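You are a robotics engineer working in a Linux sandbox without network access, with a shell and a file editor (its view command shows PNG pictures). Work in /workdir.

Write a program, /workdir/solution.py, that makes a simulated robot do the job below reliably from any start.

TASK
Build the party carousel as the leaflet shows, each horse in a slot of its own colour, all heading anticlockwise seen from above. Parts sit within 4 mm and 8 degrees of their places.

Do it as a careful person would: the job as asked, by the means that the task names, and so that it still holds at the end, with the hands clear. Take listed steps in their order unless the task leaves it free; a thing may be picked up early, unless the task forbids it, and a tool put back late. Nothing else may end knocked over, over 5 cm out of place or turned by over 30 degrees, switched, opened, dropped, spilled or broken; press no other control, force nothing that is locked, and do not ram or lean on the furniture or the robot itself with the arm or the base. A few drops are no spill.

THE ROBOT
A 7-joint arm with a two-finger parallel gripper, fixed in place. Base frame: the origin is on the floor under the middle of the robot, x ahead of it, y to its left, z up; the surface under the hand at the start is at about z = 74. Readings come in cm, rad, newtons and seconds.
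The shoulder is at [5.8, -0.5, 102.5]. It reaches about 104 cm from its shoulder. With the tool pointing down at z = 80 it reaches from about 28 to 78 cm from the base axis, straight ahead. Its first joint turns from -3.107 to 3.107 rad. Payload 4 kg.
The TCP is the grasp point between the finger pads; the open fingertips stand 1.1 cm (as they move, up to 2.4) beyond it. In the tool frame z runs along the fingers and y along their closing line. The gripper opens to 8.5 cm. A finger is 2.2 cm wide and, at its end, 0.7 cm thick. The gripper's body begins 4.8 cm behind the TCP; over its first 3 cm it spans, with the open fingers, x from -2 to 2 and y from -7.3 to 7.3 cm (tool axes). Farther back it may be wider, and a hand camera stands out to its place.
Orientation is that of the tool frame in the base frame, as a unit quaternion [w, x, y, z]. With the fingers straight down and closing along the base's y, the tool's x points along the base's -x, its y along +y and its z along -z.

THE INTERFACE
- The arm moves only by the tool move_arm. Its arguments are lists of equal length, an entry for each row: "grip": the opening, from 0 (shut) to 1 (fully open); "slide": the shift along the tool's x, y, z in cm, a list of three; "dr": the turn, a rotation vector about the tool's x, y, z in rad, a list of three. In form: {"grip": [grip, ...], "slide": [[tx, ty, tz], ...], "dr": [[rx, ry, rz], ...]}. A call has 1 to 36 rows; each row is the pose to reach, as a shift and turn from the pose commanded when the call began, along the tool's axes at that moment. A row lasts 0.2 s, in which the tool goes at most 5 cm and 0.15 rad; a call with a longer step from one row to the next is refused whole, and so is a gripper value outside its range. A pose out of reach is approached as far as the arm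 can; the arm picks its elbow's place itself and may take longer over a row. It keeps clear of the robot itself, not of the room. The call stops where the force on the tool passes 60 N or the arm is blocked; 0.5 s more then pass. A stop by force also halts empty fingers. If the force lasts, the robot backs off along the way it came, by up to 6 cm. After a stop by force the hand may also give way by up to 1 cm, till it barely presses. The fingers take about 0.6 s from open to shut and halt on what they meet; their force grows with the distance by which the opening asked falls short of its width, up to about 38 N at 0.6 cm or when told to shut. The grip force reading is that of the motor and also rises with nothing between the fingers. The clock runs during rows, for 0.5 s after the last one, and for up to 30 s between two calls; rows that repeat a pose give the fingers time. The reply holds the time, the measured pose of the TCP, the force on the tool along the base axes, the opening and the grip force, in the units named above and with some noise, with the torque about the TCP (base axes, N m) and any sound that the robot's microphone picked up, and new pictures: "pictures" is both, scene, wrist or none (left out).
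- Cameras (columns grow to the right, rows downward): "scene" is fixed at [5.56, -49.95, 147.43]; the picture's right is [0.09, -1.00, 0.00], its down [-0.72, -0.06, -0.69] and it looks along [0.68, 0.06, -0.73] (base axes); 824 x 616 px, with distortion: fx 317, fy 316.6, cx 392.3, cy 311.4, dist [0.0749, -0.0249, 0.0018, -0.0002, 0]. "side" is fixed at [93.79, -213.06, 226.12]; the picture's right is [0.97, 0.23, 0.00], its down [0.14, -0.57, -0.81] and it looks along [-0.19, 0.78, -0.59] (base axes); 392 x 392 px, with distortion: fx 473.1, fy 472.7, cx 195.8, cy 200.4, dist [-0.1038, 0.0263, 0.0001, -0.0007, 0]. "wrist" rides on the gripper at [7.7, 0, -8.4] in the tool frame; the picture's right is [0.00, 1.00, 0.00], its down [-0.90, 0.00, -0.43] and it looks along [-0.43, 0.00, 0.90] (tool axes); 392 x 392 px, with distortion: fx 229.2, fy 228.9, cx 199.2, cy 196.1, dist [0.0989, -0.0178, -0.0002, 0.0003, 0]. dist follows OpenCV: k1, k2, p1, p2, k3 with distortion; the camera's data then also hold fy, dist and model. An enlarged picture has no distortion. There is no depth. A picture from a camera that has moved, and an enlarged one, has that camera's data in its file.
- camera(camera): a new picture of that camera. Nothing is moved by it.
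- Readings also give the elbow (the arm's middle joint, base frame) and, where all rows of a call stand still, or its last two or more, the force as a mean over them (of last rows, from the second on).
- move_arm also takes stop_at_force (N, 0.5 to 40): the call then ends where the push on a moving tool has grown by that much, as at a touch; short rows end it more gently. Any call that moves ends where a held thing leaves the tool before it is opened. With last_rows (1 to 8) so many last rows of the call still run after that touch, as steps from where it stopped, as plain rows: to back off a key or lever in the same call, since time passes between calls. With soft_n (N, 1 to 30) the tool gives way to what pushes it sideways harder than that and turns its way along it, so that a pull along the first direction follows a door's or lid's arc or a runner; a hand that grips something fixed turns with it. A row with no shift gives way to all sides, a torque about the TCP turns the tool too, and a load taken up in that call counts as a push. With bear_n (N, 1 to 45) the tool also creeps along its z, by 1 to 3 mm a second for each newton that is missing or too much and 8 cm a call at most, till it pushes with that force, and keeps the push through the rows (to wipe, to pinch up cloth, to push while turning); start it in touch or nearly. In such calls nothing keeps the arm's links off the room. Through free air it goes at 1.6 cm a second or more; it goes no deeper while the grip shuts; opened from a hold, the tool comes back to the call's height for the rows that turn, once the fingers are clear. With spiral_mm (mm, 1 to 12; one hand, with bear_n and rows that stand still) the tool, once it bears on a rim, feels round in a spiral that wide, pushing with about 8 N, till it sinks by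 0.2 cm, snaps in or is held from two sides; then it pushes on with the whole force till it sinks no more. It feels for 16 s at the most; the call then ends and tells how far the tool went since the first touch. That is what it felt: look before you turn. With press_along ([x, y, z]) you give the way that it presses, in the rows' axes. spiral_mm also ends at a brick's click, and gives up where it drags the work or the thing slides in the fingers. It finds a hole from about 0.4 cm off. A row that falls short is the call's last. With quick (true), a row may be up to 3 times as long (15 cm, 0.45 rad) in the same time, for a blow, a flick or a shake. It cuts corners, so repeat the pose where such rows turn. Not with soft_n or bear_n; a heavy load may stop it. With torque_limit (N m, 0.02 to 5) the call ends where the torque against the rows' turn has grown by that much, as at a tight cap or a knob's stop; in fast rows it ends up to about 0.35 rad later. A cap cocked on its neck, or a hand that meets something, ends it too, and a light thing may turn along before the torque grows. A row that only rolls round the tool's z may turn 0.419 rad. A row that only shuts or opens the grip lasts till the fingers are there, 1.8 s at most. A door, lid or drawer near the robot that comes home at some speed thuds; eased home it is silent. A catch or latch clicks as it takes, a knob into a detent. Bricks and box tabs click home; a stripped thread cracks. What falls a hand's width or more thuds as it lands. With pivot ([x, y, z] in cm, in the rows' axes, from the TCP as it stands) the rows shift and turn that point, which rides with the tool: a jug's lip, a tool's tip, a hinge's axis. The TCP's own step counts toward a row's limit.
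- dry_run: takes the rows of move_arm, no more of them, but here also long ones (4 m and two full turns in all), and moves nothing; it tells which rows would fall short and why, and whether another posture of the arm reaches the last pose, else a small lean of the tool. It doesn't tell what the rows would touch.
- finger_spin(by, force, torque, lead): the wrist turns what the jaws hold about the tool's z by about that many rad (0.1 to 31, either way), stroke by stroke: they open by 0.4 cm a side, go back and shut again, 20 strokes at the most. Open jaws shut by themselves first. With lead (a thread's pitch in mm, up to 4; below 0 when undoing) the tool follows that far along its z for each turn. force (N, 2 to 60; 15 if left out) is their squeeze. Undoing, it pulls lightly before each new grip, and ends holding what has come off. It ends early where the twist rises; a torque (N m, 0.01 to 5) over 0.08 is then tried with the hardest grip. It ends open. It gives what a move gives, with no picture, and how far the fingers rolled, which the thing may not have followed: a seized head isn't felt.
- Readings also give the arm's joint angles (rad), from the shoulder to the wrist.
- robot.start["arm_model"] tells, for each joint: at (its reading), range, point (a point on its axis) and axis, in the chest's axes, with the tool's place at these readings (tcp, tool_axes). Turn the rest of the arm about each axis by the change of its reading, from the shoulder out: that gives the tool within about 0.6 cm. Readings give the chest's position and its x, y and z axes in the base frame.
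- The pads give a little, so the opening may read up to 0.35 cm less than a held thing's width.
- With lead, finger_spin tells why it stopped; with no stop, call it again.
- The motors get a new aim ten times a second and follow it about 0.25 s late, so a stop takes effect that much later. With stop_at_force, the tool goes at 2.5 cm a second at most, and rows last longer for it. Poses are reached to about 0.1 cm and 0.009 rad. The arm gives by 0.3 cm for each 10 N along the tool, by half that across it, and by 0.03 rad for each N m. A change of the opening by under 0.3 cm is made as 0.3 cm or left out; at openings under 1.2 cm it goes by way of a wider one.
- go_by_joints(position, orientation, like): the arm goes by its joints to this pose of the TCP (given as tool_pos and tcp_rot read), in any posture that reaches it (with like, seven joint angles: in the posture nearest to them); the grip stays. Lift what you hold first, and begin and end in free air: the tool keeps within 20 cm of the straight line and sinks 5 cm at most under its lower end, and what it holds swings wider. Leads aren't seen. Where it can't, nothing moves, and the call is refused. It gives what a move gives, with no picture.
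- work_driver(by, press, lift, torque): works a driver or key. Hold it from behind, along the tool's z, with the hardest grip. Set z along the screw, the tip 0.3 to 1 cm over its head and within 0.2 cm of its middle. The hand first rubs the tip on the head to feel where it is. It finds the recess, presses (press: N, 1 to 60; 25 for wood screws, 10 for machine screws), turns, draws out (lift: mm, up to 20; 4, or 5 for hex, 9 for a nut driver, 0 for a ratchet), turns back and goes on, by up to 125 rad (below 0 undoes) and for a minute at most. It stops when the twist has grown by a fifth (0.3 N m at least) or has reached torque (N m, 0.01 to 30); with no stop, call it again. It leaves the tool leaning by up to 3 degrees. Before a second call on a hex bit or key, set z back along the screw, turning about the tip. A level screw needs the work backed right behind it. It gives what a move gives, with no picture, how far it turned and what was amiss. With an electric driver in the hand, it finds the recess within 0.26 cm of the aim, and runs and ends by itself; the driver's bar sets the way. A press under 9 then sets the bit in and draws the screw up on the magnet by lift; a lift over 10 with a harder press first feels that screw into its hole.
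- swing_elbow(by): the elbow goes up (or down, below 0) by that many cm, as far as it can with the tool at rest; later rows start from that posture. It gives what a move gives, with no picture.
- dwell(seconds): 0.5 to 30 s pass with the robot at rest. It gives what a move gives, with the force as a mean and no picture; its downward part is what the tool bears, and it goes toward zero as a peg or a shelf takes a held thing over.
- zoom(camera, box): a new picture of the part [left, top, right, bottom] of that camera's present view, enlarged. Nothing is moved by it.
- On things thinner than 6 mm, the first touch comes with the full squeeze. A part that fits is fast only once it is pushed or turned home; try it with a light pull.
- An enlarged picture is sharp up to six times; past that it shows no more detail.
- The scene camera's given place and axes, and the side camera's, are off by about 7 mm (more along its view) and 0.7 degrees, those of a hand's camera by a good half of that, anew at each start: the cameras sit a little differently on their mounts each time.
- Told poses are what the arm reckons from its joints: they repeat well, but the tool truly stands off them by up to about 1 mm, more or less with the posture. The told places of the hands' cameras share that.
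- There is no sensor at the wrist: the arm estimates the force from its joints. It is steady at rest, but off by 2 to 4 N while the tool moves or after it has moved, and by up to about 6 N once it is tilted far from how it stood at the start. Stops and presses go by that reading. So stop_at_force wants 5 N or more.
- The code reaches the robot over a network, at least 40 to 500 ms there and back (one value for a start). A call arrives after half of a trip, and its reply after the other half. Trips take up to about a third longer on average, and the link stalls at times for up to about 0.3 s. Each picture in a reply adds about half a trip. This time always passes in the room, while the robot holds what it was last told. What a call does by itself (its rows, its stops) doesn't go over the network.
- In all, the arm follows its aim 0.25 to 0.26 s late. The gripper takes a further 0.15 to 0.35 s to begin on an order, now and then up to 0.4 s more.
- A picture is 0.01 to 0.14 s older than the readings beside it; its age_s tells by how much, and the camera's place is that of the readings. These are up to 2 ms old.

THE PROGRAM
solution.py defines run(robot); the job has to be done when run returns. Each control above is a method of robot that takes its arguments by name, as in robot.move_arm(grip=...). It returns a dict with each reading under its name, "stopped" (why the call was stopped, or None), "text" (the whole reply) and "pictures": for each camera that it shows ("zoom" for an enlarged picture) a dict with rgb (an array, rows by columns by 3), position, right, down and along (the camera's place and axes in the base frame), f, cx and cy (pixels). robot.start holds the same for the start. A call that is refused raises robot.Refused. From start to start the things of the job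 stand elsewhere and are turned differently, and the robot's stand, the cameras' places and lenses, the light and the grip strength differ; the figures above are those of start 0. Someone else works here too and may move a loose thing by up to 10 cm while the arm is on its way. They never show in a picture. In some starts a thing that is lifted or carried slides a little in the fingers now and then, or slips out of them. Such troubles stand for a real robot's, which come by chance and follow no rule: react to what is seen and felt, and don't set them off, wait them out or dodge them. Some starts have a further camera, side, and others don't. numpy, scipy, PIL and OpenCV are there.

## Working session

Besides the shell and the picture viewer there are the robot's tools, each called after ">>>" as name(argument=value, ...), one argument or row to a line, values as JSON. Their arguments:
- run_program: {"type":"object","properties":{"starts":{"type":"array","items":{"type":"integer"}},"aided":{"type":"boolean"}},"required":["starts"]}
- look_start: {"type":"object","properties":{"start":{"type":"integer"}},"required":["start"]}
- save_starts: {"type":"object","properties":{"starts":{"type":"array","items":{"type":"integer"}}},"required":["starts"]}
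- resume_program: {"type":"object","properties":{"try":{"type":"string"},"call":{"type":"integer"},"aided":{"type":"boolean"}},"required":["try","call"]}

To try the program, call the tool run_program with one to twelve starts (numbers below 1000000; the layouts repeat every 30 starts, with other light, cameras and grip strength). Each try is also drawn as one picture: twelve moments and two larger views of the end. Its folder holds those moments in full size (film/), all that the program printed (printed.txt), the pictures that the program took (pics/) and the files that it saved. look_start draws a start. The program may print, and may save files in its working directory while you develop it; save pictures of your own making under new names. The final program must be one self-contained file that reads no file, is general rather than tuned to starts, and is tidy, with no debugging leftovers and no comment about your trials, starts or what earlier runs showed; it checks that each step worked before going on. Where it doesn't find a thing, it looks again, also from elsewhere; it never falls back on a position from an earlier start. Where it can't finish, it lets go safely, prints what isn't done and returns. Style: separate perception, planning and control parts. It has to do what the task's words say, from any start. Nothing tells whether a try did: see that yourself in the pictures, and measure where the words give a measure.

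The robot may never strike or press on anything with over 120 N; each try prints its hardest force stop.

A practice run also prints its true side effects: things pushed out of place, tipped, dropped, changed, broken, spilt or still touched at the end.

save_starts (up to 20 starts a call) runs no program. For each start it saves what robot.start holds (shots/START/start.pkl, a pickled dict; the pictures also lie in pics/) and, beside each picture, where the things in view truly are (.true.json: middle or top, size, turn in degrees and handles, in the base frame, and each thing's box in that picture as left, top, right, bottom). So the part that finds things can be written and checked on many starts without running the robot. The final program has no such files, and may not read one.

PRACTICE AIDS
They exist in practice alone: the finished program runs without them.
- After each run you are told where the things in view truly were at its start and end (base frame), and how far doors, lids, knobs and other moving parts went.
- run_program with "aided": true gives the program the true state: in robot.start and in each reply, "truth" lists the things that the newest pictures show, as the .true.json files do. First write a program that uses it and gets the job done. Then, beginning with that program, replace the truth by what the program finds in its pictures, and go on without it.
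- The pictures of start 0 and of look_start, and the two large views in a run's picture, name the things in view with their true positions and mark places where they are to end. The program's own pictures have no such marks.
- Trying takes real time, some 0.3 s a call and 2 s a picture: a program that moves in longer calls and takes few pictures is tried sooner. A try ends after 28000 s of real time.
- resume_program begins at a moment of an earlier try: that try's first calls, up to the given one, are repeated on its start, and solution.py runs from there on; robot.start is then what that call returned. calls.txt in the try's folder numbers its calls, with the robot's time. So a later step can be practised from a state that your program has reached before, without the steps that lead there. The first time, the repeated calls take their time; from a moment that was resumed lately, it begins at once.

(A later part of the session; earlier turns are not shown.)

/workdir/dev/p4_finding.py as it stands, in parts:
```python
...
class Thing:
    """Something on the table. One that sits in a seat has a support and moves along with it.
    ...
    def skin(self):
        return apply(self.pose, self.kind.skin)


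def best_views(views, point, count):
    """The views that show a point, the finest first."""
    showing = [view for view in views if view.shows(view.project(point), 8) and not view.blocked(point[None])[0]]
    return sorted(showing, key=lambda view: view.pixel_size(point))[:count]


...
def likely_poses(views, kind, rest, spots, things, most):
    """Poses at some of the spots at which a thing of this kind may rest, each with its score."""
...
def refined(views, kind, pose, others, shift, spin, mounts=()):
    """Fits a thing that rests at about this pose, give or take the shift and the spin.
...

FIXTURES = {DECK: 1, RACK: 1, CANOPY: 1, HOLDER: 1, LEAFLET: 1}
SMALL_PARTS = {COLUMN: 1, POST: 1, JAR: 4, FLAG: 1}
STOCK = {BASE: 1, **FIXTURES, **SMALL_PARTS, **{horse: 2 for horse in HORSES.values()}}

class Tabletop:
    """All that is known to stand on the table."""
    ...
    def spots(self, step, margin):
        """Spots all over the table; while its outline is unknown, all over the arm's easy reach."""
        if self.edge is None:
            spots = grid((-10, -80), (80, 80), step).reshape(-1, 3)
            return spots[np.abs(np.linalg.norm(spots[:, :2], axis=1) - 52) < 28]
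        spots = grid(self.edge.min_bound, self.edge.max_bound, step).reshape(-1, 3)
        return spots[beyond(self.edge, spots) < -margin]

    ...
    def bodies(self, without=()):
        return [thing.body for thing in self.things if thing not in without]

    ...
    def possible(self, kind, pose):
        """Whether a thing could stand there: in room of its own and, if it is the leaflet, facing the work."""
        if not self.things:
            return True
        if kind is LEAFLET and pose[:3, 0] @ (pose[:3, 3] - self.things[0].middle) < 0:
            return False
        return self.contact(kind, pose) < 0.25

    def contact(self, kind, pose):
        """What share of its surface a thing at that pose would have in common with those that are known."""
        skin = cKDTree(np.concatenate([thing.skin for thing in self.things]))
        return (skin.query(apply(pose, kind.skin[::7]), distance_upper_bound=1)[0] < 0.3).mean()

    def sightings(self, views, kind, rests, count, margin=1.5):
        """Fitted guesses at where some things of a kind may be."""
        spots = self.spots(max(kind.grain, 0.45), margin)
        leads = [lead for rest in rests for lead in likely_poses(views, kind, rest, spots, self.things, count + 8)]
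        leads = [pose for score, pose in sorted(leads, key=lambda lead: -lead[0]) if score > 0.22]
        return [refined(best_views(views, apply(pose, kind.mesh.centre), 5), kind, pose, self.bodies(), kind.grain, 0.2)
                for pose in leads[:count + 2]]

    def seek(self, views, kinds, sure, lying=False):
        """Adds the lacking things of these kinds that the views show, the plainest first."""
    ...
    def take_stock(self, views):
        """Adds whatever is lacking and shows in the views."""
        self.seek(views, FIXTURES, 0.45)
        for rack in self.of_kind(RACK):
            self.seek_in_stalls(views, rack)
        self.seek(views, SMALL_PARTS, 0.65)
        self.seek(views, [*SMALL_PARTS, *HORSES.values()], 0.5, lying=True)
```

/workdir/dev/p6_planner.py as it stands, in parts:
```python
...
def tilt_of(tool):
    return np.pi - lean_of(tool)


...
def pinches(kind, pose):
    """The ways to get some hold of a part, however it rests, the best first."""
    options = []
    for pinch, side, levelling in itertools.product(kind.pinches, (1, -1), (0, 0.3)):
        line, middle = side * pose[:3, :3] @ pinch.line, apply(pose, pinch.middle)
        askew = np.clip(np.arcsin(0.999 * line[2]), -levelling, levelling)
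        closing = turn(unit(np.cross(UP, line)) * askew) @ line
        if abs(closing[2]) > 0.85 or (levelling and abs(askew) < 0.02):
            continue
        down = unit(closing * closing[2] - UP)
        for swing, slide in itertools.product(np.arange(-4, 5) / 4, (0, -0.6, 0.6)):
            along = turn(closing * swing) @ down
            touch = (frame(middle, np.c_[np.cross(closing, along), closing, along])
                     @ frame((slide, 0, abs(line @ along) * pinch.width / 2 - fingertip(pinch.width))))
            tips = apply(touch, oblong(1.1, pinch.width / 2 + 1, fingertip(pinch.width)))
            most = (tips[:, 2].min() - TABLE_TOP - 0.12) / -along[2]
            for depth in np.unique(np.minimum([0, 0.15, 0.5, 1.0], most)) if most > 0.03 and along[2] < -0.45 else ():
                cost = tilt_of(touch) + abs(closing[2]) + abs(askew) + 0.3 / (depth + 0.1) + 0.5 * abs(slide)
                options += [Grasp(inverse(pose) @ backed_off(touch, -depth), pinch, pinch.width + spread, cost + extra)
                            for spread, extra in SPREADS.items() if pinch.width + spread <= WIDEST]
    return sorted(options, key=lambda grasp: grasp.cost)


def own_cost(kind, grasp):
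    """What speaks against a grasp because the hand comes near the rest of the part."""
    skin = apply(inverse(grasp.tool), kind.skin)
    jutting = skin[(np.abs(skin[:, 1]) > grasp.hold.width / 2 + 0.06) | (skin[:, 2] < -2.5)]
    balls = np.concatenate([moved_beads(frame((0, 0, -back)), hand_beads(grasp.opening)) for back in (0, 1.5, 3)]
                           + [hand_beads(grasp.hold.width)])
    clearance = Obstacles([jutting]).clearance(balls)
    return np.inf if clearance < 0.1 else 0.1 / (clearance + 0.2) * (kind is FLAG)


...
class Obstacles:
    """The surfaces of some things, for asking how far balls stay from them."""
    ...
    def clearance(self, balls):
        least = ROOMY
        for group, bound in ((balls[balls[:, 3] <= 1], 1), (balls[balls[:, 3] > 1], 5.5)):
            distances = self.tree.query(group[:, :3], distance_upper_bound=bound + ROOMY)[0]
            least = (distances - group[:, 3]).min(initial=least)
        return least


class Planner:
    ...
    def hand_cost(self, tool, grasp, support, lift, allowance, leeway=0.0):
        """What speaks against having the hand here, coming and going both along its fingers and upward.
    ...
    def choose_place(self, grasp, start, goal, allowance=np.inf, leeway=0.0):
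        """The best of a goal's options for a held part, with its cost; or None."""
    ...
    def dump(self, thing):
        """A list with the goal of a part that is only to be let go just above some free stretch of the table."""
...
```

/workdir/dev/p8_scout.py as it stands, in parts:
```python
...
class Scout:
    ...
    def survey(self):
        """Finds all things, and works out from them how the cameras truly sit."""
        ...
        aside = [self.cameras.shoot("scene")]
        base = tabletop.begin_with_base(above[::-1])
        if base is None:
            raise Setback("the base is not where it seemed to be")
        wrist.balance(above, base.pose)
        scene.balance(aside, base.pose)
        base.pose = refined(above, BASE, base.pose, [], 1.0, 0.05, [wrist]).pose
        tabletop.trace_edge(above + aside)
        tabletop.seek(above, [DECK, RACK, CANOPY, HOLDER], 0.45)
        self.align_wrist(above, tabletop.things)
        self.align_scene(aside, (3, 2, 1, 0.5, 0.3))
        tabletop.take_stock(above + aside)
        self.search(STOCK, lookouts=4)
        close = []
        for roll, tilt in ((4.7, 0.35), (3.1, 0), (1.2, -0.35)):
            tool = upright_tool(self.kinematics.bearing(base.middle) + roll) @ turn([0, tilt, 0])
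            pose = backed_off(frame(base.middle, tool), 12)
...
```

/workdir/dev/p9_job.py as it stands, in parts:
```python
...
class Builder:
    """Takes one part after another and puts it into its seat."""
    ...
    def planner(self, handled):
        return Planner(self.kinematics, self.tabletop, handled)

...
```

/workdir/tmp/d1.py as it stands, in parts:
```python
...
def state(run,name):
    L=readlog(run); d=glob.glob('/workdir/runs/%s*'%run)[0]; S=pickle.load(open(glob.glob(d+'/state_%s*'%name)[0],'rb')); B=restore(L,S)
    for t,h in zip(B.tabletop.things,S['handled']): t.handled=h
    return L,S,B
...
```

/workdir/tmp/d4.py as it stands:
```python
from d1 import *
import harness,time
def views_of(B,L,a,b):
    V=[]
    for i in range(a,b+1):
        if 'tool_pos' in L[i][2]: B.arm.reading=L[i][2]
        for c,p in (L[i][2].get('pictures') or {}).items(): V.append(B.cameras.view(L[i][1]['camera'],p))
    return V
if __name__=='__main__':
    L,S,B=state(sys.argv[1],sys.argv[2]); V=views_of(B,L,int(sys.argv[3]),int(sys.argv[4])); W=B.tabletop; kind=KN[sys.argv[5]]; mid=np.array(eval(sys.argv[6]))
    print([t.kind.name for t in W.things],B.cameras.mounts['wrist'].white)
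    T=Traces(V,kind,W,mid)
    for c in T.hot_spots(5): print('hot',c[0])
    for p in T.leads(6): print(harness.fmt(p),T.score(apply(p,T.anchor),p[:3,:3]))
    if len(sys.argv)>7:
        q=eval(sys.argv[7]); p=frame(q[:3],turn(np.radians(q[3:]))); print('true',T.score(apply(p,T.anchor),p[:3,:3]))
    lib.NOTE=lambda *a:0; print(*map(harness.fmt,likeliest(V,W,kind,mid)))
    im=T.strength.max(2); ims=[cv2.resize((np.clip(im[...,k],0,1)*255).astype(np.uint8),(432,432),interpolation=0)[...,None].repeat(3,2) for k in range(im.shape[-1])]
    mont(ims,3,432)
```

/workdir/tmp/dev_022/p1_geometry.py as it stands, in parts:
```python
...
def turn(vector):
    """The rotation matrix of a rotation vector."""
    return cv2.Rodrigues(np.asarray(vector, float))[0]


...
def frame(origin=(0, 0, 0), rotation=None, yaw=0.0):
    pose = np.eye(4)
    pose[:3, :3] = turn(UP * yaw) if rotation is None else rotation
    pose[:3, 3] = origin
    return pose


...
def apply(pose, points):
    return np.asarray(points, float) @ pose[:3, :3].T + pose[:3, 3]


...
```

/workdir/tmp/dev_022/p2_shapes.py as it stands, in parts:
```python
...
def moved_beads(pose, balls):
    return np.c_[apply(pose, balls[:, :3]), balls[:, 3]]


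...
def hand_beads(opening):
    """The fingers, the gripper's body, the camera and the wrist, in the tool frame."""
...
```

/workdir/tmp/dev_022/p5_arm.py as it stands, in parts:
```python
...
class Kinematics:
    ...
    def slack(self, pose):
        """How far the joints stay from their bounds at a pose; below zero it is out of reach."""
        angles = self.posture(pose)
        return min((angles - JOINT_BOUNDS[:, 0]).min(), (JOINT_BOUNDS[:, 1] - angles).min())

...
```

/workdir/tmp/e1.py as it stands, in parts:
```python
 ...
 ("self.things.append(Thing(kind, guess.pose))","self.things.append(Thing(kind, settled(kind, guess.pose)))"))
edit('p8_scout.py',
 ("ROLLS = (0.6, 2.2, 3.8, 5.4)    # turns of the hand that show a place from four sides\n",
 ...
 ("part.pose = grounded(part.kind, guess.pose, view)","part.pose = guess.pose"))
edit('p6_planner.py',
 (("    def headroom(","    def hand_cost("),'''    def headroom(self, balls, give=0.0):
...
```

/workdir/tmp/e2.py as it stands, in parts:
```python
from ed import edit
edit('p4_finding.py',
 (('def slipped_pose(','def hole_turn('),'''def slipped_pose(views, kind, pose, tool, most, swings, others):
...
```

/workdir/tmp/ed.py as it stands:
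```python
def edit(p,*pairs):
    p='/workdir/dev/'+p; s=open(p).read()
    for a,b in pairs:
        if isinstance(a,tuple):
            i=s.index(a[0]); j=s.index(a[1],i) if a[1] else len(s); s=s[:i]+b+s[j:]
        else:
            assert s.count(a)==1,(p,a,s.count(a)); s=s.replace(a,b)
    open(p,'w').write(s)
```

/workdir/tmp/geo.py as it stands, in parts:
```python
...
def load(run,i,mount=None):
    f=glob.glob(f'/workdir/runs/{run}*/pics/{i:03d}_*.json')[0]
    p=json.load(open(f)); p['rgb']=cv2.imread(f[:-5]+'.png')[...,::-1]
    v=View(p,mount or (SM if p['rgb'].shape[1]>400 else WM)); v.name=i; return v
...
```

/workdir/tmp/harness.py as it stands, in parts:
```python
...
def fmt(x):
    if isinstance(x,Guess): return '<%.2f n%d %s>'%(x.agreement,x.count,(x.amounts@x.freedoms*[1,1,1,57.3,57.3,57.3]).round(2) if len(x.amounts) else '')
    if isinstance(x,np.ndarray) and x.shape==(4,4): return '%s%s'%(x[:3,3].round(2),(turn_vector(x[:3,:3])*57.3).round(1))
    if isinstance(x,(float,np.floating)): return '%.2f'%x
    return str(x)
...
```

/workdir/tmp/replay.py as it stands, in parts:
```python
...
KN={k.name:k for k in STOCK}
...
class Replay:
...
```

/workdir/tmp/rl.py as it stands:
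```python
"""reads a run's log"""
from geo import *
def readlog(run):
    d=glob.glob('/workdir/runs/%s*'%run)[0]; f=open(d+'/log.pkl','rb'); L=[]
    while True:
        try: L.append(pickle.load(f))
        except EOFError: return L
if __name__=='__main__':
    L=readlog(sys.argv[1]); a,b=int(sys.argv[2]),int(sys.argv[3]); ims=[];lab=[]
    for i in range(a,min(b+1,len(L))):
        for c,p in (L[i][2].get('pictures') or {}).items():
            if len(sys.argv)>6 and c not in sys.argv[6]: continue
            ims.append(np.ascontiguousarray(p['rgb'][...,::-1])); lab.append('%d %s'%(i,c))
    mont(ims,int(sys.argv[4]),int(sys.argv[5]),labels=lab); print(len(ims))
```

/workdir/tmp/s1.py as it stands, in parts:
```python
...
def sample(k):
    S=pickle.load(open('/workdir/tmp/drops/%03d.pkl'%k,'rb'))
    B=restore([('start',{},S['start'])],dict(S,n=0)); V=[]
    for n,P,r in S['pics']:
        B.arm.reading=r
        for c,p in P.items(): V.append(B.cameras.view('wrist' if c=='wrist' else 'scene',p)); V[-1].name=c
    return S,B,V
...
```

View /workdir/tmp/a.png

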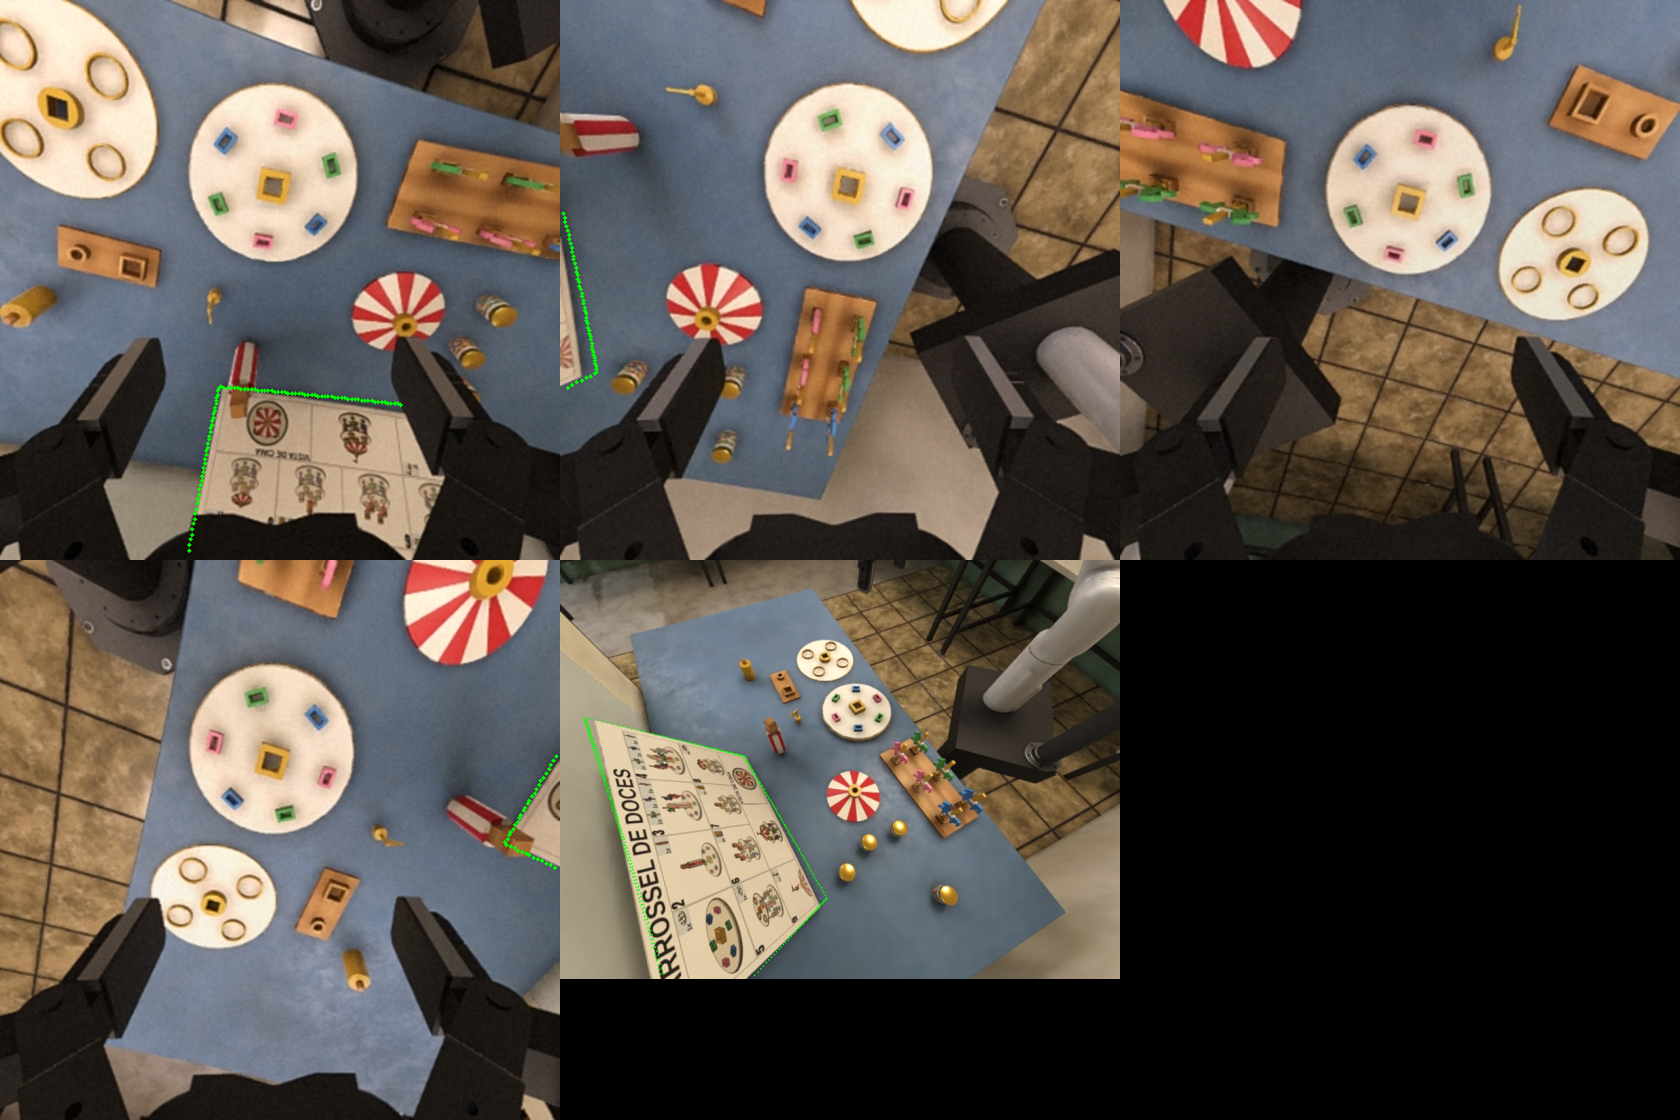

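```bash
cd /workdir/tmp; cat > d6.py <<'EOF'
from d4 import *
L=readlog(sys.argv[1]); R=Replay(L); B=Builder(R); lib.NOTE=lambda *a:0
s0=Tabletop.sightings
def s(W,views,kind,*a):
    if kind is LEAFLET:
        leads=sorted(likely_poses(views,kind,np.eye(4),W.spots(2,1.5),W.things,9),key=lambda l:-l[0])[:3]
        for sc,p in leads:
            V=best_views(views,apply(p,kind.mesh.centre),5)
            print(R.n,len(V),'%.2f'%sc,harness.fmt(p),' | '.join('%s %.2f'%(harness.fmt(g.pose),g.agreement) for g in [refined(V,kind,p,W.bodies(),sh,sp) for sh,sp in ((2,.2),(1,.1),(0.6,.05))]))
        V=views; p=frame((59,63.3,74),yaw=np.radians(50.4)); g=refined(V,kind,p,W.bodies(),1,.05); print('all',harness.fmt(g.pose),g.agreement)
        raise End('')
    return s0(W,views,kind,*a)
Tabletop.sightings=s
try: B.scout.survey()
except End as e: print(e)
EOF
OMP_NUM_THREADS=1 python3 d6.py 023_start113;
```

```text
11 2 0.43 [59. 63. 74.][ 0.   0.  49.7] [59.72 62.9  74.  ][ 0.   0.  53.7] 0.17 | [60.11 63.63 74.  ][ 0.   0.  50.4] 0.40 | [59.49 63.18 74.  ][ 0.   0.  50.5] 0.14
11 2 0.42 [67. 59. 74.][ 0.   0.  49.7] [66.31 58.51 74.  ][ 0.   0.  50.4] 0.17 | [66.65 58.23 74.  ][ 0.   0.  50.4] 0.17 | [66.61 58.45 74.  ][ 0.   0.  49.7] 0.18
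11 1 0.36 [51. 73. 74.][  0.    0.  163.2] [51.19 72.93 74.  ][  0.    0.  162.3] 0.07 | [51.05 72.96 74.  ][  0.    0.  162.7] 0.07 | [51.06 73.04 74.  ][  0.    0.  162.7] 0.06
all [60.23 63.83 74.  ][ 0.   0.  50.4] 0.4525993883792049
```

```bash
cd /workdir/tmp; python3 - <<'EOF'
from ed import edit
edit('p4_finding.py',
 ('''        return [refined(best_views(views, apply(pose, kind.mesh.centre), 5), kind, pose, self.bodies(), kind.grain, 0.2)
                for pose in leads[:count + 2]]''','''        shifts = [kind.grain, kind.grain / 2] if kind is LEAFLET else [kind.grain]
        return [refined(best_views(views, apply(pose, kind.mesh.centre), 5), kind, pose, self.bodies(), shift, 0.2)
                for pose in leads[:count + 2] for shift in shifts]'''),
 ('''        """Whether a thing could stand there: in room of its own and, if it is the leaflet, facing the work."""
        if not self.things:
            return True
        if kind is LEAFLET and pose[:3, 0] @ (pose[:3, 3] - self.things[0].middle) < 0:
            return False
        return self.contact(kind, pose) < 0.25
''','''        """Whether a thing would have room of its own at a pose."""
        return not self.things or self.contact(kind, pose) < 0.25
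'''),
 ("FIXTURES = {DECK: 1, RACK: 1, CANOPY: 1, HOLDER: 1, LEAFLET: 1}","LARGE_THINGS = {DECK: 1, RACK: 1, CANOPY: 1, HOLDER: 1}"),
 ("STOCK = {BASE: 1, **FIXTURES,","STOCK = {BASE: 1, LEAFLET: 1, **LARGE_THINGS,"),
 ("        self.seek(views, FIXTURES, 0.45)\n","        self.seek(views, LARGE_THINGS, 0.45)\n        self.seek(views, [LEAFLET], 0.3)\n"))
edit('p8_scout.py',("tabletop.seek(above, [DECK, RACK, CANOPY, HOLDER], 0.45)","tabletop.seek(above, LARGE_THINGS, 0.45)"))
EOF
cat > d7.py <<'EOF'
from d4 import *
lib.NOTE=lambda *a:0; s0=Tabletop.sightings
def s(W,views,kind,*a):
    r=s0(W,views,kind,*a)
    if kind is LEAFLET:
        r=sorted(r,key=lambda g:-g.agreement); b=r[0].pose if r else None
        print(run,' '.join('%.2f(%.0f)'%(g.agreement,gap(g.pose,b)[0]) for g in r),'dist %.0f'%np.linalg.norm(b[:3,3]-W.things[0].middle) if r else '',flush=True); raise End('')
    return r
Tabletop.sightings=s
for d in sorted(glob.glob('/workdir/runs/0*/log.pkl'))[-64:][int(sys.argv[1])::2]:
    run=d.split('/')[-2]; f=open(d,'rb'); L=[]
    try:
        for k in range(40): L.append(pickle.load(f))
    except EOFError: pass
    try: Builder(Replay(L)).scout.survey()
    except (End,Setback) as e:
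        if str(e): print(run,'end',e)
EOF
(OMP_NUM_THREADS=1 timeout 570 python3 d7.py 0 > o1.txt 2>&1 & OMP_NUM_THREADS=1 timeout 570 python3 d7.py 1 > o2.txt 2>&1; wait); sort o1.txt o2.txt | grep -v " end " | cut -c1-100
```

```text
                      ~~~~~~~~~~^^^^^^^^^^^^^
                      ~~~~~~~~~~^^^^^^^^^^^^^
                  ~~~~~^^^^^^^^^^^^^^^^^^
                  ~~~~~^^^^^^^^^^^^^^^^^^
               ~~~^^^^^^^
               ~~~^^^^^^^
         ~~~~~~~^^^^^^^^^^^
         ~~~~~~~^^^^^^^^^^^
    chest = frame(start["chest position"], np.transpose(start["chest axes"]))
    chest = frame(start["chest position"], np.transpose(start["chest axes"]))
    self.arm = Arm(robot)
    self.arm = Arm(robot)
    self.kinematics = Kinematics(robot.start)
    self.kinematics = Kinematics(robot.start)
    try: Builder(Replay(L)).scout.survey()
    try: Builder(Replay(L)).scout.survey()
  File "/workdir/dev/p5_arm.py", line 20, in __init__
  File "/workdir/dev/p5_arm.py", line 20, in __init__
  File "/workdir/dev/p7_control.py", line 21, in __init__
  File "/workdir/dev/p7_control.py", line 21, in __init__
  File "/workdir/dev/p9_job.py", line 35, in __init__
  File "/workdir/dev/p9_job.py", line 35, in __init__
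  File "/workdir/tmp/d7.py", line 15, in <module>
  File "/workdir/tmp/d7.py", line 15, in <module>
KeyError: 'chest position'
KeyError: 'chest position'
Traceback (most recent call last):
Traceback (most recent call last):
```

```bash
cd /workdir/tmp; sed -i "s/    try: Builder(Replay(L)).scout.survey()/    if not L or 'chest position' not in L[0][2] or run<'012': continue\n    try: Builder(Replay(L)).scout.survey()/" d7.py
(OMP_NUM_THREADS=1 timeout 570 python3 d7.py 0 > o1.txt 2>&1 & OMP_NUM_THREADS=1 timeout 570 python3 d7.py 1 > o2.txt 2>&1; wait); sort o1.txt o2.txt | grep -v " end " | cut -c1-100
```

```text
                ^^^^^^^^^^^^^^^^^^^^^^^^^^^^^^^
                ^^^^^^^^^^^^^^^^^^^^^^^^^^^^^^^
    if not L or 'chest position' not in L[0][2] or run<'012': continue
    if not L or 'chest position' not in L[0][2] or run<'012': continue
  File "/workdir/tmp/d7.py", line 15, in <module>
  File "/workdir/tmp/d7.py", line 15, in <module>
Traceback (most recent call last):
Traceback (most recent call last):
ValueError: The truth value of an array with more than one element is ambiguous. Use a.any() or a.al
ValueError: The truth value of an array with more than one element is ambiguous. Use a.any() or a.al
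```

```bash
cd /workdir/tmp; sed -i "s/    if not L or 'chest position' not in L\[0\]\[2\] or run<'012': continue/    if run<'012' or not L or not isinstance(L[0][2],dict) or 'chest position' not in L[0][2]: continue/" d7.py
(OMP_NUM_THREADS=1 timeout 570 python3 d7.py 0 > o1.txt 2>&1 & OMP_NUM_THREADS=1 timeout 570 python3 d7.py 1 > o2.txt 2>&1; wait); sort o1.txt o2.txt | grep -v " end " | cut -c1-100
```

```text
013_start0 0.75(0) 0.75(0) 0.38(1) 0.30(2) 0.19(16) 0.13(16) dist 43
013_start1 0.37(0) 0.37(0) 0.20(19) 0.19(19) 0.07(5) 0.06(5) dist 41
013_start2 0.61(0) 0.61(0) 0.26(1) 0.17(3) 0.13(9) 0.03(12) dist 41
013_start3 0.58(0) 0.58(0) 0.24(48) 0.24(48) 0.15(16) 0.14(16) dist 45
014_start13 0.43(0) 0.39(19) 0.18(9) 0.17(9) 0.16(21) 0.11(2) dist 49
014_start14 0.89(0) 0.59(19) 0.28(2) 0.21(19) 0.09(7) 0.06(6) dist 45
014_start16 0.80(0) 0.80(0) 0.37(20) 0.37(20) 0.35(16) 0.16(15) dist 41
014_start17 0.58(0) 0.58(0) 0.58(0) 0.58(0) 0.58(0) 0.36(1) dist 45
014_start18 0.62(0) 0.62(0) 0.55(11) 0.27(12) 0.24(13) 0.16(12) dist 46
014_start4 0.80(0) 0.80(0) 0.39(6) 0.39(6) 0.29(19) 0.15(19) dist 45
014_start5 0.58(0) 0.58(0) 0.49(0) 0.49(0) 0.08(11) 0.02(11) dist 47
014_start6 0.62(0) 0.62(0) 0.29(8) 0.25(8) 0.08(15) 0.06(16) dist 29
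014_start7 0.77(0) 0.77(0) 0.46(11) 0.45(11) 0.39(1) 0.36(2) dist 37
014_start9 0.56(0) 0.56(0) 0.56(0) 0.42(19) 0.24(2) 0.18(18) dist 48
015_start10 0.71(0) 0.70(0) 0.42(10) 0.40(10) 0.29(21) 0.25(21) dist 45
015_start11 0.61(0) 0.61(0) 0.10(12) 0.09(12) 0.00(40) 0.00(40) dist 43
015_start12 0.60(0) 0.59(0) 0.22(67) 0.20(67) 0.08(5) 0.05(5) dist 43
015_start14 0.89(0) 0.51(11) 0.34(1) 0.24(11) 0.15(10) 0.06(10) dist 45
015_start15 0.67(0) 0.64(0) 0.64(0) 0.64(0) 0.29(19) 0.16(17) dist 49
015_start18 0.62(0) 0.62(0) 0.55(11) 0.24(17) 0.16(18) 0.13(12) dist 46
015_start19 0.57(0) 0.57(0) 0.57(0) 0.45(0) 0.18(15) 0.08(14) dist 46
015_start20 0.65(0) 0.64(0) 0.12(21) 0.10(21) 0.03(67) 0.03(67) dist 46
015_start5 0.58(0) 0.58(0) 0.09(3) 0.07(4) 0.07(10) 0.06(10) dist 47
015_start8 0.59(0) 0.59(0) 0.16(18) 0.15(17) 0.08(18) 0.07(18) dist 48
017_start100 0.32(0) 0.24(1) 0.20(12) 0.20(12) 0.14(75) 0.07(73) dist 45
017_start101 0.74(0) 0.74(0) 0.13(18) 0.09(18) 0.00(13) 0.00(13) dist 42
017_start102 0.63(0) 0.62(0) 0.43(13) 0.43(13) 0.16(21) 0.07(20) dist 43
017_start103 0.52(0) 0.52(0) 0.16(16) 0.15(83) 0.09(82) 0.08(17) dist 45
017_start104 0.40(0) 0.39(0) 0.11(26) 0.09(83) 0.08(26) 0.07(84) dist 46
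017_start105 0.83(0) 0.83(0) 0.09(76) 0.08(76) 0.03(46) 0.01(47) dist 49
017_start106 0.38(0) 0.33(20) 0.32(20) 0.24(1) 0.14(18) 0.06(18) dist 41
017_start107 0.58(0) 0.58(0) 0.58(0) 0.33(2) 0.08(16) 0.07(15) dist 45
017_start108 0.65(0) 0.65(0) 0.40(19) 0.33(19) 0.16(14) 0.14(15) dist 46
017_start109 0.54(0) 0.54(0) 0.54(0) 0.14(2) 0.06(10) 0.06(11) dist 46
022_start107 0.59(0) 0.59(0) 0.09(47) 0.08(47) 0.07(15) 0.05(15) dist 45
022_start110 0.58(0) 0.58(0) 0.12(13) 0.11(22) 0.10(12) 0.10(22) dist 46
022_start111 0.65(0) 0.61(0) 0.61(0) 0.59(0) 0.24(15) 0.24(15) dist 32
022_start112 0.80(0) 0.80(0) 0.55(16) 0.44(14) 0.32(7) 0.31(7) dist 42
023_start110 0.59(0) 0.59(0) 0.40(17) 0.39(17) 0.12(25) 0.11(25) dist 46
023_start111 0.65(0) 0.61(0) 0.31(12) 0.31(11) 0.27(12) 0.16(12) dist 32
023_start112 0.80(0) 0.80(0) 0.51(18) 0.50(18) 0.37(6) 0.29(7) dist 42
023_start113 0.40(0) 0.17(1) 0.17(8) 0.17(8) 0.07(13) 0.07(13) dist 47
023_start114 0.79(0) 0.79(0) 0.15(22) 0.15(22) 0.09(7) 0.09(7) dist 42
023_start115 0.65(0) 0.65(0) 0.17(6) 0.16(6) 0.03(37) 0.02(38) dist 46
```

```bash
cd /workdir/tmp; ls ../runs/023_start112/state* | head -4; python3 rl.py 023_start112 110 119 3 520 wrist,zoom
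```

```text
../runs/023_start112/state_192_setback.pkl
../runs/023_start112/state_212_setback.pkl
../runs/023_start112/state_232_setback.pkl
../runs/023_start112/state_252_setback.pkl
5
```

View /workdir/tmp/a.png

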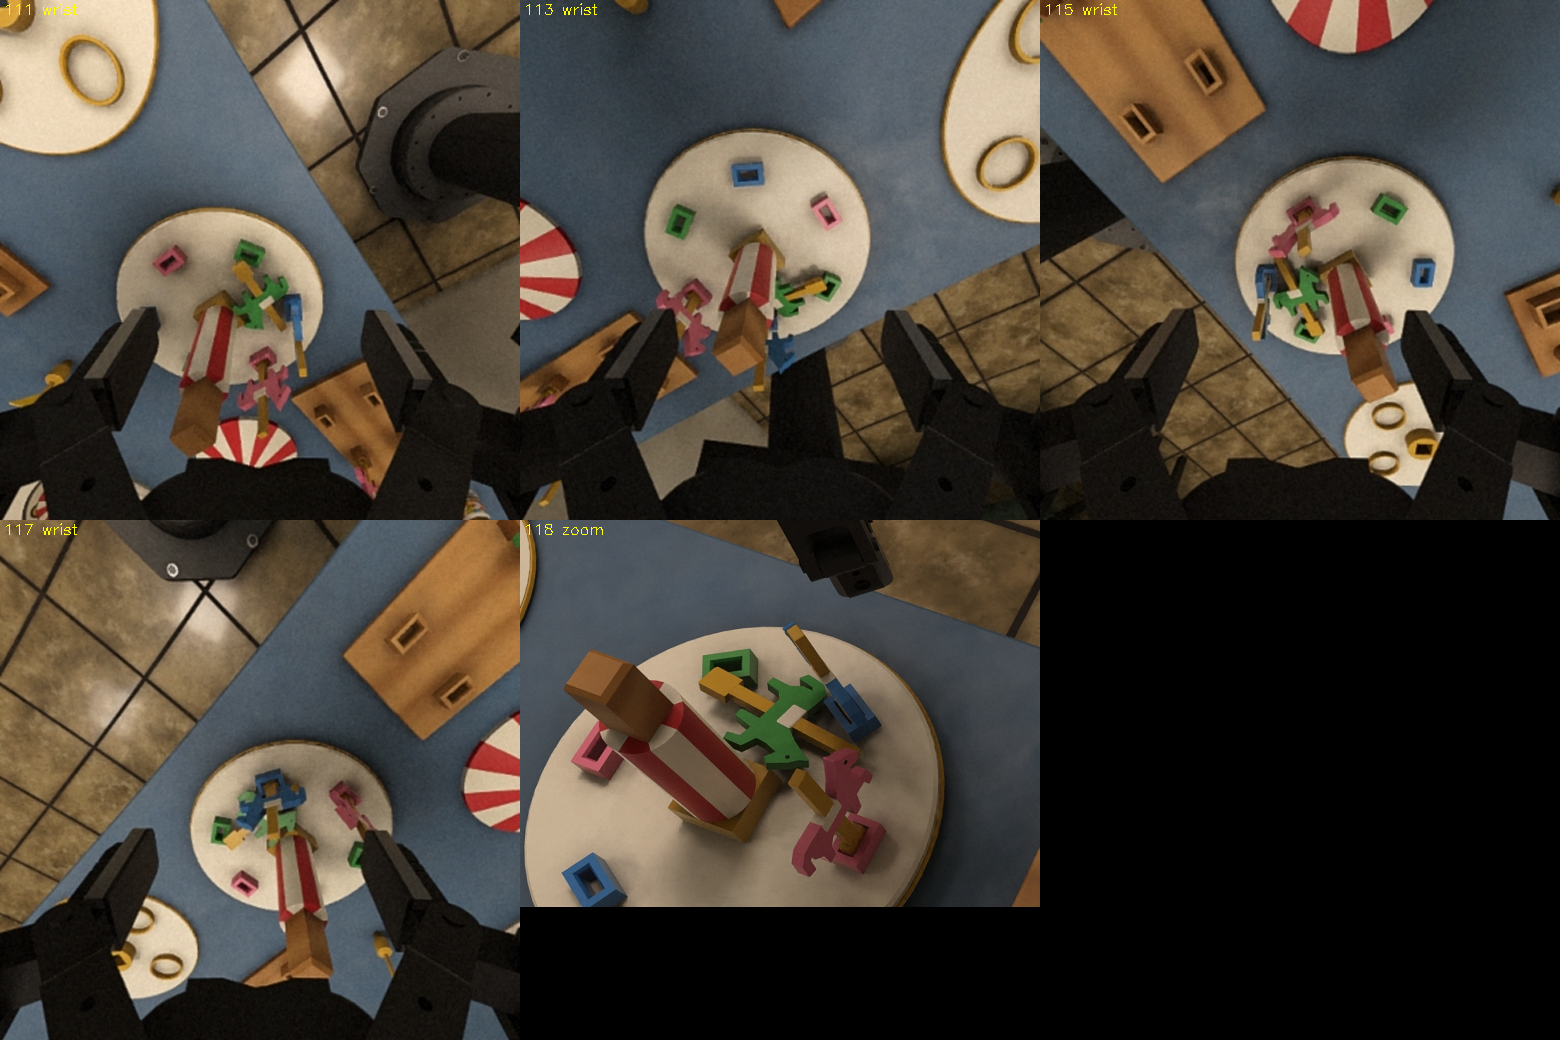

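```bash
cd /workdir/tmp; cat > d8.py <<'EOF'
from d1 import *
def why(B,part):
    W=B.tabletop; kind=part.kind; P=B.planner(part); D=P.dump(part); C=Counter(); best={}
    for g in pinches(kind,part.pose):
        tool=part.pose@g.tool; key=(g.hold.width,tuple(g.hold.middle))
        balls=np.concatenate([moved_beads(tool,hand_beads(o)) for o in (g.opening,g.hold.width)])
        cl=P.obstacles.clearance(balls)
        r='hand' if cl<.12 else 'slack' if B.kinematics.slack(tool)<0 else 'way' if P.hand_cost(tool,g,None,4,9)==np.inf else 'own' if own_cost(kind,g)==np.inf else 'ok' if D and P.choose_place(g,tool,D[0]) else 'place'
        C[key,r]+=1
        if cl>best.get(key,(-9,))[0]: best[key]=(cl,tool,balls)
    print(dict(C))
    for k,(cl,tool,balls) in best.items():
        print(k,round(cl,2),round(tilt_of(tool),2),{t.kind.name:round(c,2) for t in P.things if (c:=Obstacles([t.skin]).clearance(balls))<0.5})
if __name__=='__main__':
    L,S,B=state('023_start112','99_'); part=Thing(HORSES[GREEN],frame((53.94,11.8,77.45),turn(np.radians([-84.2,-45.4,14.1])))); B.tabletop.things.append(part); why(B,part)
    from s1 import sample
    S,B,V=sample(78); part=Thing(KN[S['kind']],np.load('drops/pose078.npy')); B.tabletop.things.append(part); why(B,part)
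EOF
OMP_NUM_THREADS=1 python3 d8.py
```

```text
{((2.87, (-1.6, 0, 4.27)), 'hand'): 1296, ((4.7, (1.5, 0, 5.27)), 'hand'): 1296, ((1.4, (0, 0, 0.8)), 'hand'): 1284, ((5.8, (-0.05, 0, 4)), 'hand'): 1296, ((0.74, (0, 0, 8.4)), 'hand'): 1296, ((0.6, (0, 0, 0.8)), 'hand'): 352, ((0.6, (0, 0, 8.4)), 'hand'): 360, ((0.6, (-2.3, 0, 5.1)), 'hand'): 360, ((0.6, (2, 0, 6.5)), 'hand'): 360, ((0.6, (2, 0, 4.2)), 'hand'): 360, ((0.6, (0, 0, 4.5)), 'hand'): 360, ((1.4, (0, 0, 0.8)), 'own'): 12, ((0.6, (0, 0, 0.8)), 'slack'): 8}
(2.87, (-1.6, 0, 4.27)) -0.29 1.0 {'base': np.float64(-0.29), 'blue horse': np.float64(-0.27)}
(4.7, (1.5, 0, 5.27)) -0.06 0.25 {'base': np.float64(0.17), 'blue horse': np.float64(-0.03), 'pink horse': np.float64(-0.0), 'column': np.float64(-0.06)}
(1.4, (0, 0, 0.8)) 0.17 0.03 {'base': np.float64(0.17), 'column': np.float64(0.32)}
(5.8, (-0.05, 0, 4)) -0.24 1.03 {'base': np.float64(-0.23), 'column': np.float64(-0.24)}
(0.74, (0, 0, 8.4)) -0.4 0.41 {'base': np.float64(-0.2), 'blue horse': np.float64(-0.4), 'pink horse': np.float64(0.02)}
(0.6, (0, 0, 0.8)) 0.25 0.93 {'base': np.float64(0.25), 'column': np.float64(0.47)}
(0.6, (0, 0, 8.4)) -0.66 0.95 {'base': np.float64(-0.66), 'blue horse': np.float64(0.07), 'column': np.float64(-0.59)}
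(0.6, (-2.3, 0, 5.1)) -0.62 0.95 {'base': np.float64(-0.62), 'blue horse': np.float64(0.32), 'column': np.float64(-0.13)}
(0.6, (2, 0, 6.5)) -0.56 1.02 {'base': np.float64(-0.56), 'column': np.float64(-0.56)}
(0.6, (2, 0, 4.2)) -0.43 1.02 {'base': np.float64(-0.43), 'column': np.float64(-0.37)}
(0.6, (0, 0, 4.5)) -0.64 1.02 {'base': np.float64(-0.64), 'column': np.float64(-0.19)}
{((2.87, (-1.6, 0, 4.27)), 'hand'): 1296, ((4.7, (1.5, 0, 5.27)), 'hand'): 1296, ((1.4, (0, 0, 0.8)), 'hand'): 1296, ((5.8, (-0.05, 0, 4)), 'hand'): 1284, ((0.74, (0, 0, 8.4)), 'hand'): 1272, ((0.6, (0, 0, 0.8)), 'hand'): 504, ((0.6, (0, 0, 8.4)), 'hand'): 504, ((0.6, (-2.3, 0, 5.1)), 'hand'): 504, ((0.6, (2, 0, 6.5)), 'hand'): 504, ((0.6, (2, 0, 4.2)), 'hand'): 504, ((0.6, (0, 0, 4.5)), 'hand'): 504, ((0.74, (0, 0, 8.4)), 'own'): 24}
(2.87, (-1.6, 0, 4.27)) -0.19 0.26 {'base': np.float64(0.11), 'column': np.float64(-0.19)}
(4.7, (1.5, 0, 5.27)) -0.2 0.0 {'base': np.float64(-0.2), 'column': np.float64(-0.18)}
(1.4, (0, 0, 0.8)) -0.48 1.05 {'base': np.float64(-0.48), 'blue horse': np.float64(-0.22), 'column': np.float64(-0.47)}
(5.8, (-0.05, 0, 4)) -0.23 0.83 {'base': np.float64(-0.23), 'blue horse': np.float64(0.03), 'column': np.float64(-0.2)}
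(0.74, (0, 0, 8.4)) 0.19 0.1 {'base': np.float64(0.19)}
(0.6, (0, 0, 0.8)) -0.55 1.08 {'base': np.float64(-0.53), 'column': np.float64(-0.55)}
(0.6, (0, 0, 8.4)) -0.21 0.9 {'base': np.float64(-0.21)}
(0.6, (-2.3, 0, 5.1)) 0.07 1.08 {'base': np.float64(0.07), 'column': np.float64(0.41)}
(0.6, (2, 0, 6.5)) -0.36 0.9 {'base': np.float64(-0.36), 'column': np.float64(-0.28)}
(0.6, (2, 0, 4.2)) -0.56 0.87 {'base': np.float64(-0.56), 'column': np.float64(-0.39)}
(0.6, (0, 0, 4.5)) 0.02 0.9 {'base': np.float64(0.02)}
```

```bash
cd /workdir/tmp; python3 - <<'EOF'
from ed import edit
edit('p6_planner.py',
 ("(0, -0.6, 0.6)):","(0, -0.6, 0.6, -1.1, 1.1)):"),
 ('''    jutting = skin[(np.abs(skin[:, 1]) > grasp.hold.width / 2 + 0.06) | (skin[:, 2] < -2.5)]
''','''    between = grasp.hold.width / 2 + (0.2 if isinstance(grasp.hold, Pinch) else 0.06)
    jutting = skin[(np.abs(skin[:, 1]) > between) | (skin[:, 2] < -2.5)]
'''))
EOF
OMP_NUM_THREADS=1 python3 d8.py | grep "^{"
```

```text
{((2.87, (-1.6, 0, 4.27)), 'hand'): 2160, ((4.7, (1.5, 0, 5.27)), 'hand'): 2160, ((1.4, (0, 0, 0.8)), 'hand'): 2100, ((5.8, (-0.05, 0, 4)), 'hand'): 2100, ((0.74, (0, 0, 8.4)), 'hand'): 2160, ((0.6, (0, 0, 0.8)), 'hand'): 592, ((0.6, (0, 0, 8.4)), 'hand'): 600, ((0.6, (-2.3, 0, 5.1)), 'hand'): 600, ((0.6, (2, 0, 6.5)), 'hand'): 600, ((0.6, (2, 0, 4.2)), 'hand'): 600, ((0.6, (0, 0, 4.5)), 'hand'): 600, ((1.4, (0, 0, 0.8)), 'ok'): 54, ((0.6, (0, 0, 0.8)), 'slack'): 8, ((1.4, (0, 0, 0.8)), 'own'): 6}
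{((2.87, (-1.6, 0, 4.27)), 'hand'): 2158, ((4.7, (1.5, 0, 5.27)), 'hand'): 2160, ((1.4, (0, 0, 0.8)), 'hand'): 2160, ((5.8, (-0.05, 0, 4)), 'hand'): 2088, ((0.74, (0, 0, 8.4)), 'hand'): 2076, ((0.6, (0, 0, 0.8)), 'hand'): 840, ((0.6, (0, 0, 8.4)), 'hand'): 840, ((0.6, (-2.3, 0, 5.1)), 'hand'): 796, ((0.6, (2, 0, 6.5)), 'hand'): 840, ((0.6, (2, 0, 4.2)), 'hand'): 840, ((0.6, (0, 0, 4.5)), 'hand'): 840, ((0.74, (0, 0, 8.4)), 'ok'): 70, ((0.74, (0, 0, 8.4)), 'slack'): 12, ((0.6, (-2.3, 0, 5.1)), 'way'): 18, ((0.6, (-2.3, 0, 5.1)), 'own'): 10, ((0.6, (-2.3, 0, 5.1)), 'ok'): 16, ((2.87, (-1.6, 0, 4.27)), 'slack'): 2, ((0.74, (0, 0, 8.4)), 'own'): 2}
```

```bash
cd /workdir; ls dev tmp runs | head -150; wc -l dev/*.py; cat solution.py
```

```text
dev:
p0_head.py
p1_geometry.py
p2_shapes.py
p3_camera.py
p4_finding.py
p4b_strays.py
p5_arm.py
p6_planner.py
p7_control.py
p8_scout.py
p9_job.py

runs:
001_start0
004_start0
005_start0
006_start0
007_start0
008_start0
009_start0
010_start14
010_start16
010_start17
010_start18
010_start27
010_start8
011_start0
012_start0
013_start0
013_start1
013_start2
013_start3
014_start13
014_start14
014_start16
014_start17
014_start18
014_start4
014_start5
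014_start6
014_start7
014_start9
015_start10
015_start11
015_start12
015_start14
015_start15
015_start18
015_start19
015_start20
015_start5
015_start8
016_start51
016_start52
016_start53
016_start54
016_start55
016_start56
016_start58
016_start59
017_start100
017_start101
017_start102
017_start103
017_start104
017_start105
017_start106
017_start107
017_start108
017_start109
022_start107
022_start110
022_start111
022_start112
023_start110
023_start111
023_start112
023_start113
023_start114
023_start115

tmp:
__pycache__
a.png
b.png
base_lib.py
build.py
col.py
d1.py
d2.py
d3.py
d4.py
d5.py
d6.py
d7.py
d8.py
dev_022
dev_solution.py
dr.py
drops
e0.pkl
e1.pkl
e1.py
e2.py
e3.py
ed.py
ev.py
ev2.py
ev2s.py
f1.py
f2.py
f3.py
f4.py
f5.py
fallback_016.py
final.py
g1.py
g2.py
g3.py
g4.py
g5.py
g6.py
g7.py
geo.py
harness.py
inject.py
lay.py
lean.py
lib.py
m.py
m1.py
mont.py
n.py
noway_022_start110_0.pkl
noway_022_start110_1.pkl
noway_022_start112_0.pkl
noway_022_start112_1.pkl
nw.py
o1.txt
o2.txt
p1.py
p2.py
p3.py
r1.py
replay.py
rl.py
rp2.py
rp3.py
s1.py
    17 dev/p0_head.py
   163 dev/p1_geometry.py
   181 dev/p2_shapes.py
   304 dev/p3_camera.py
   316 dev/p4_finding.py
   151 dev/p4b_strays.py
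   118 dev/p5_arm.py
   331 dev/p6_planner.py
   125 dev/p7_control.py
   267 dev/p8_scout.py
   325 dev/p9_job.py
  2298 total
import sys; sys.path.insert(0,'/workdir/tmp')
import harness, inject
def run(robot): harness.go(robot, inject.dropping({'horse':0.4},7))
```

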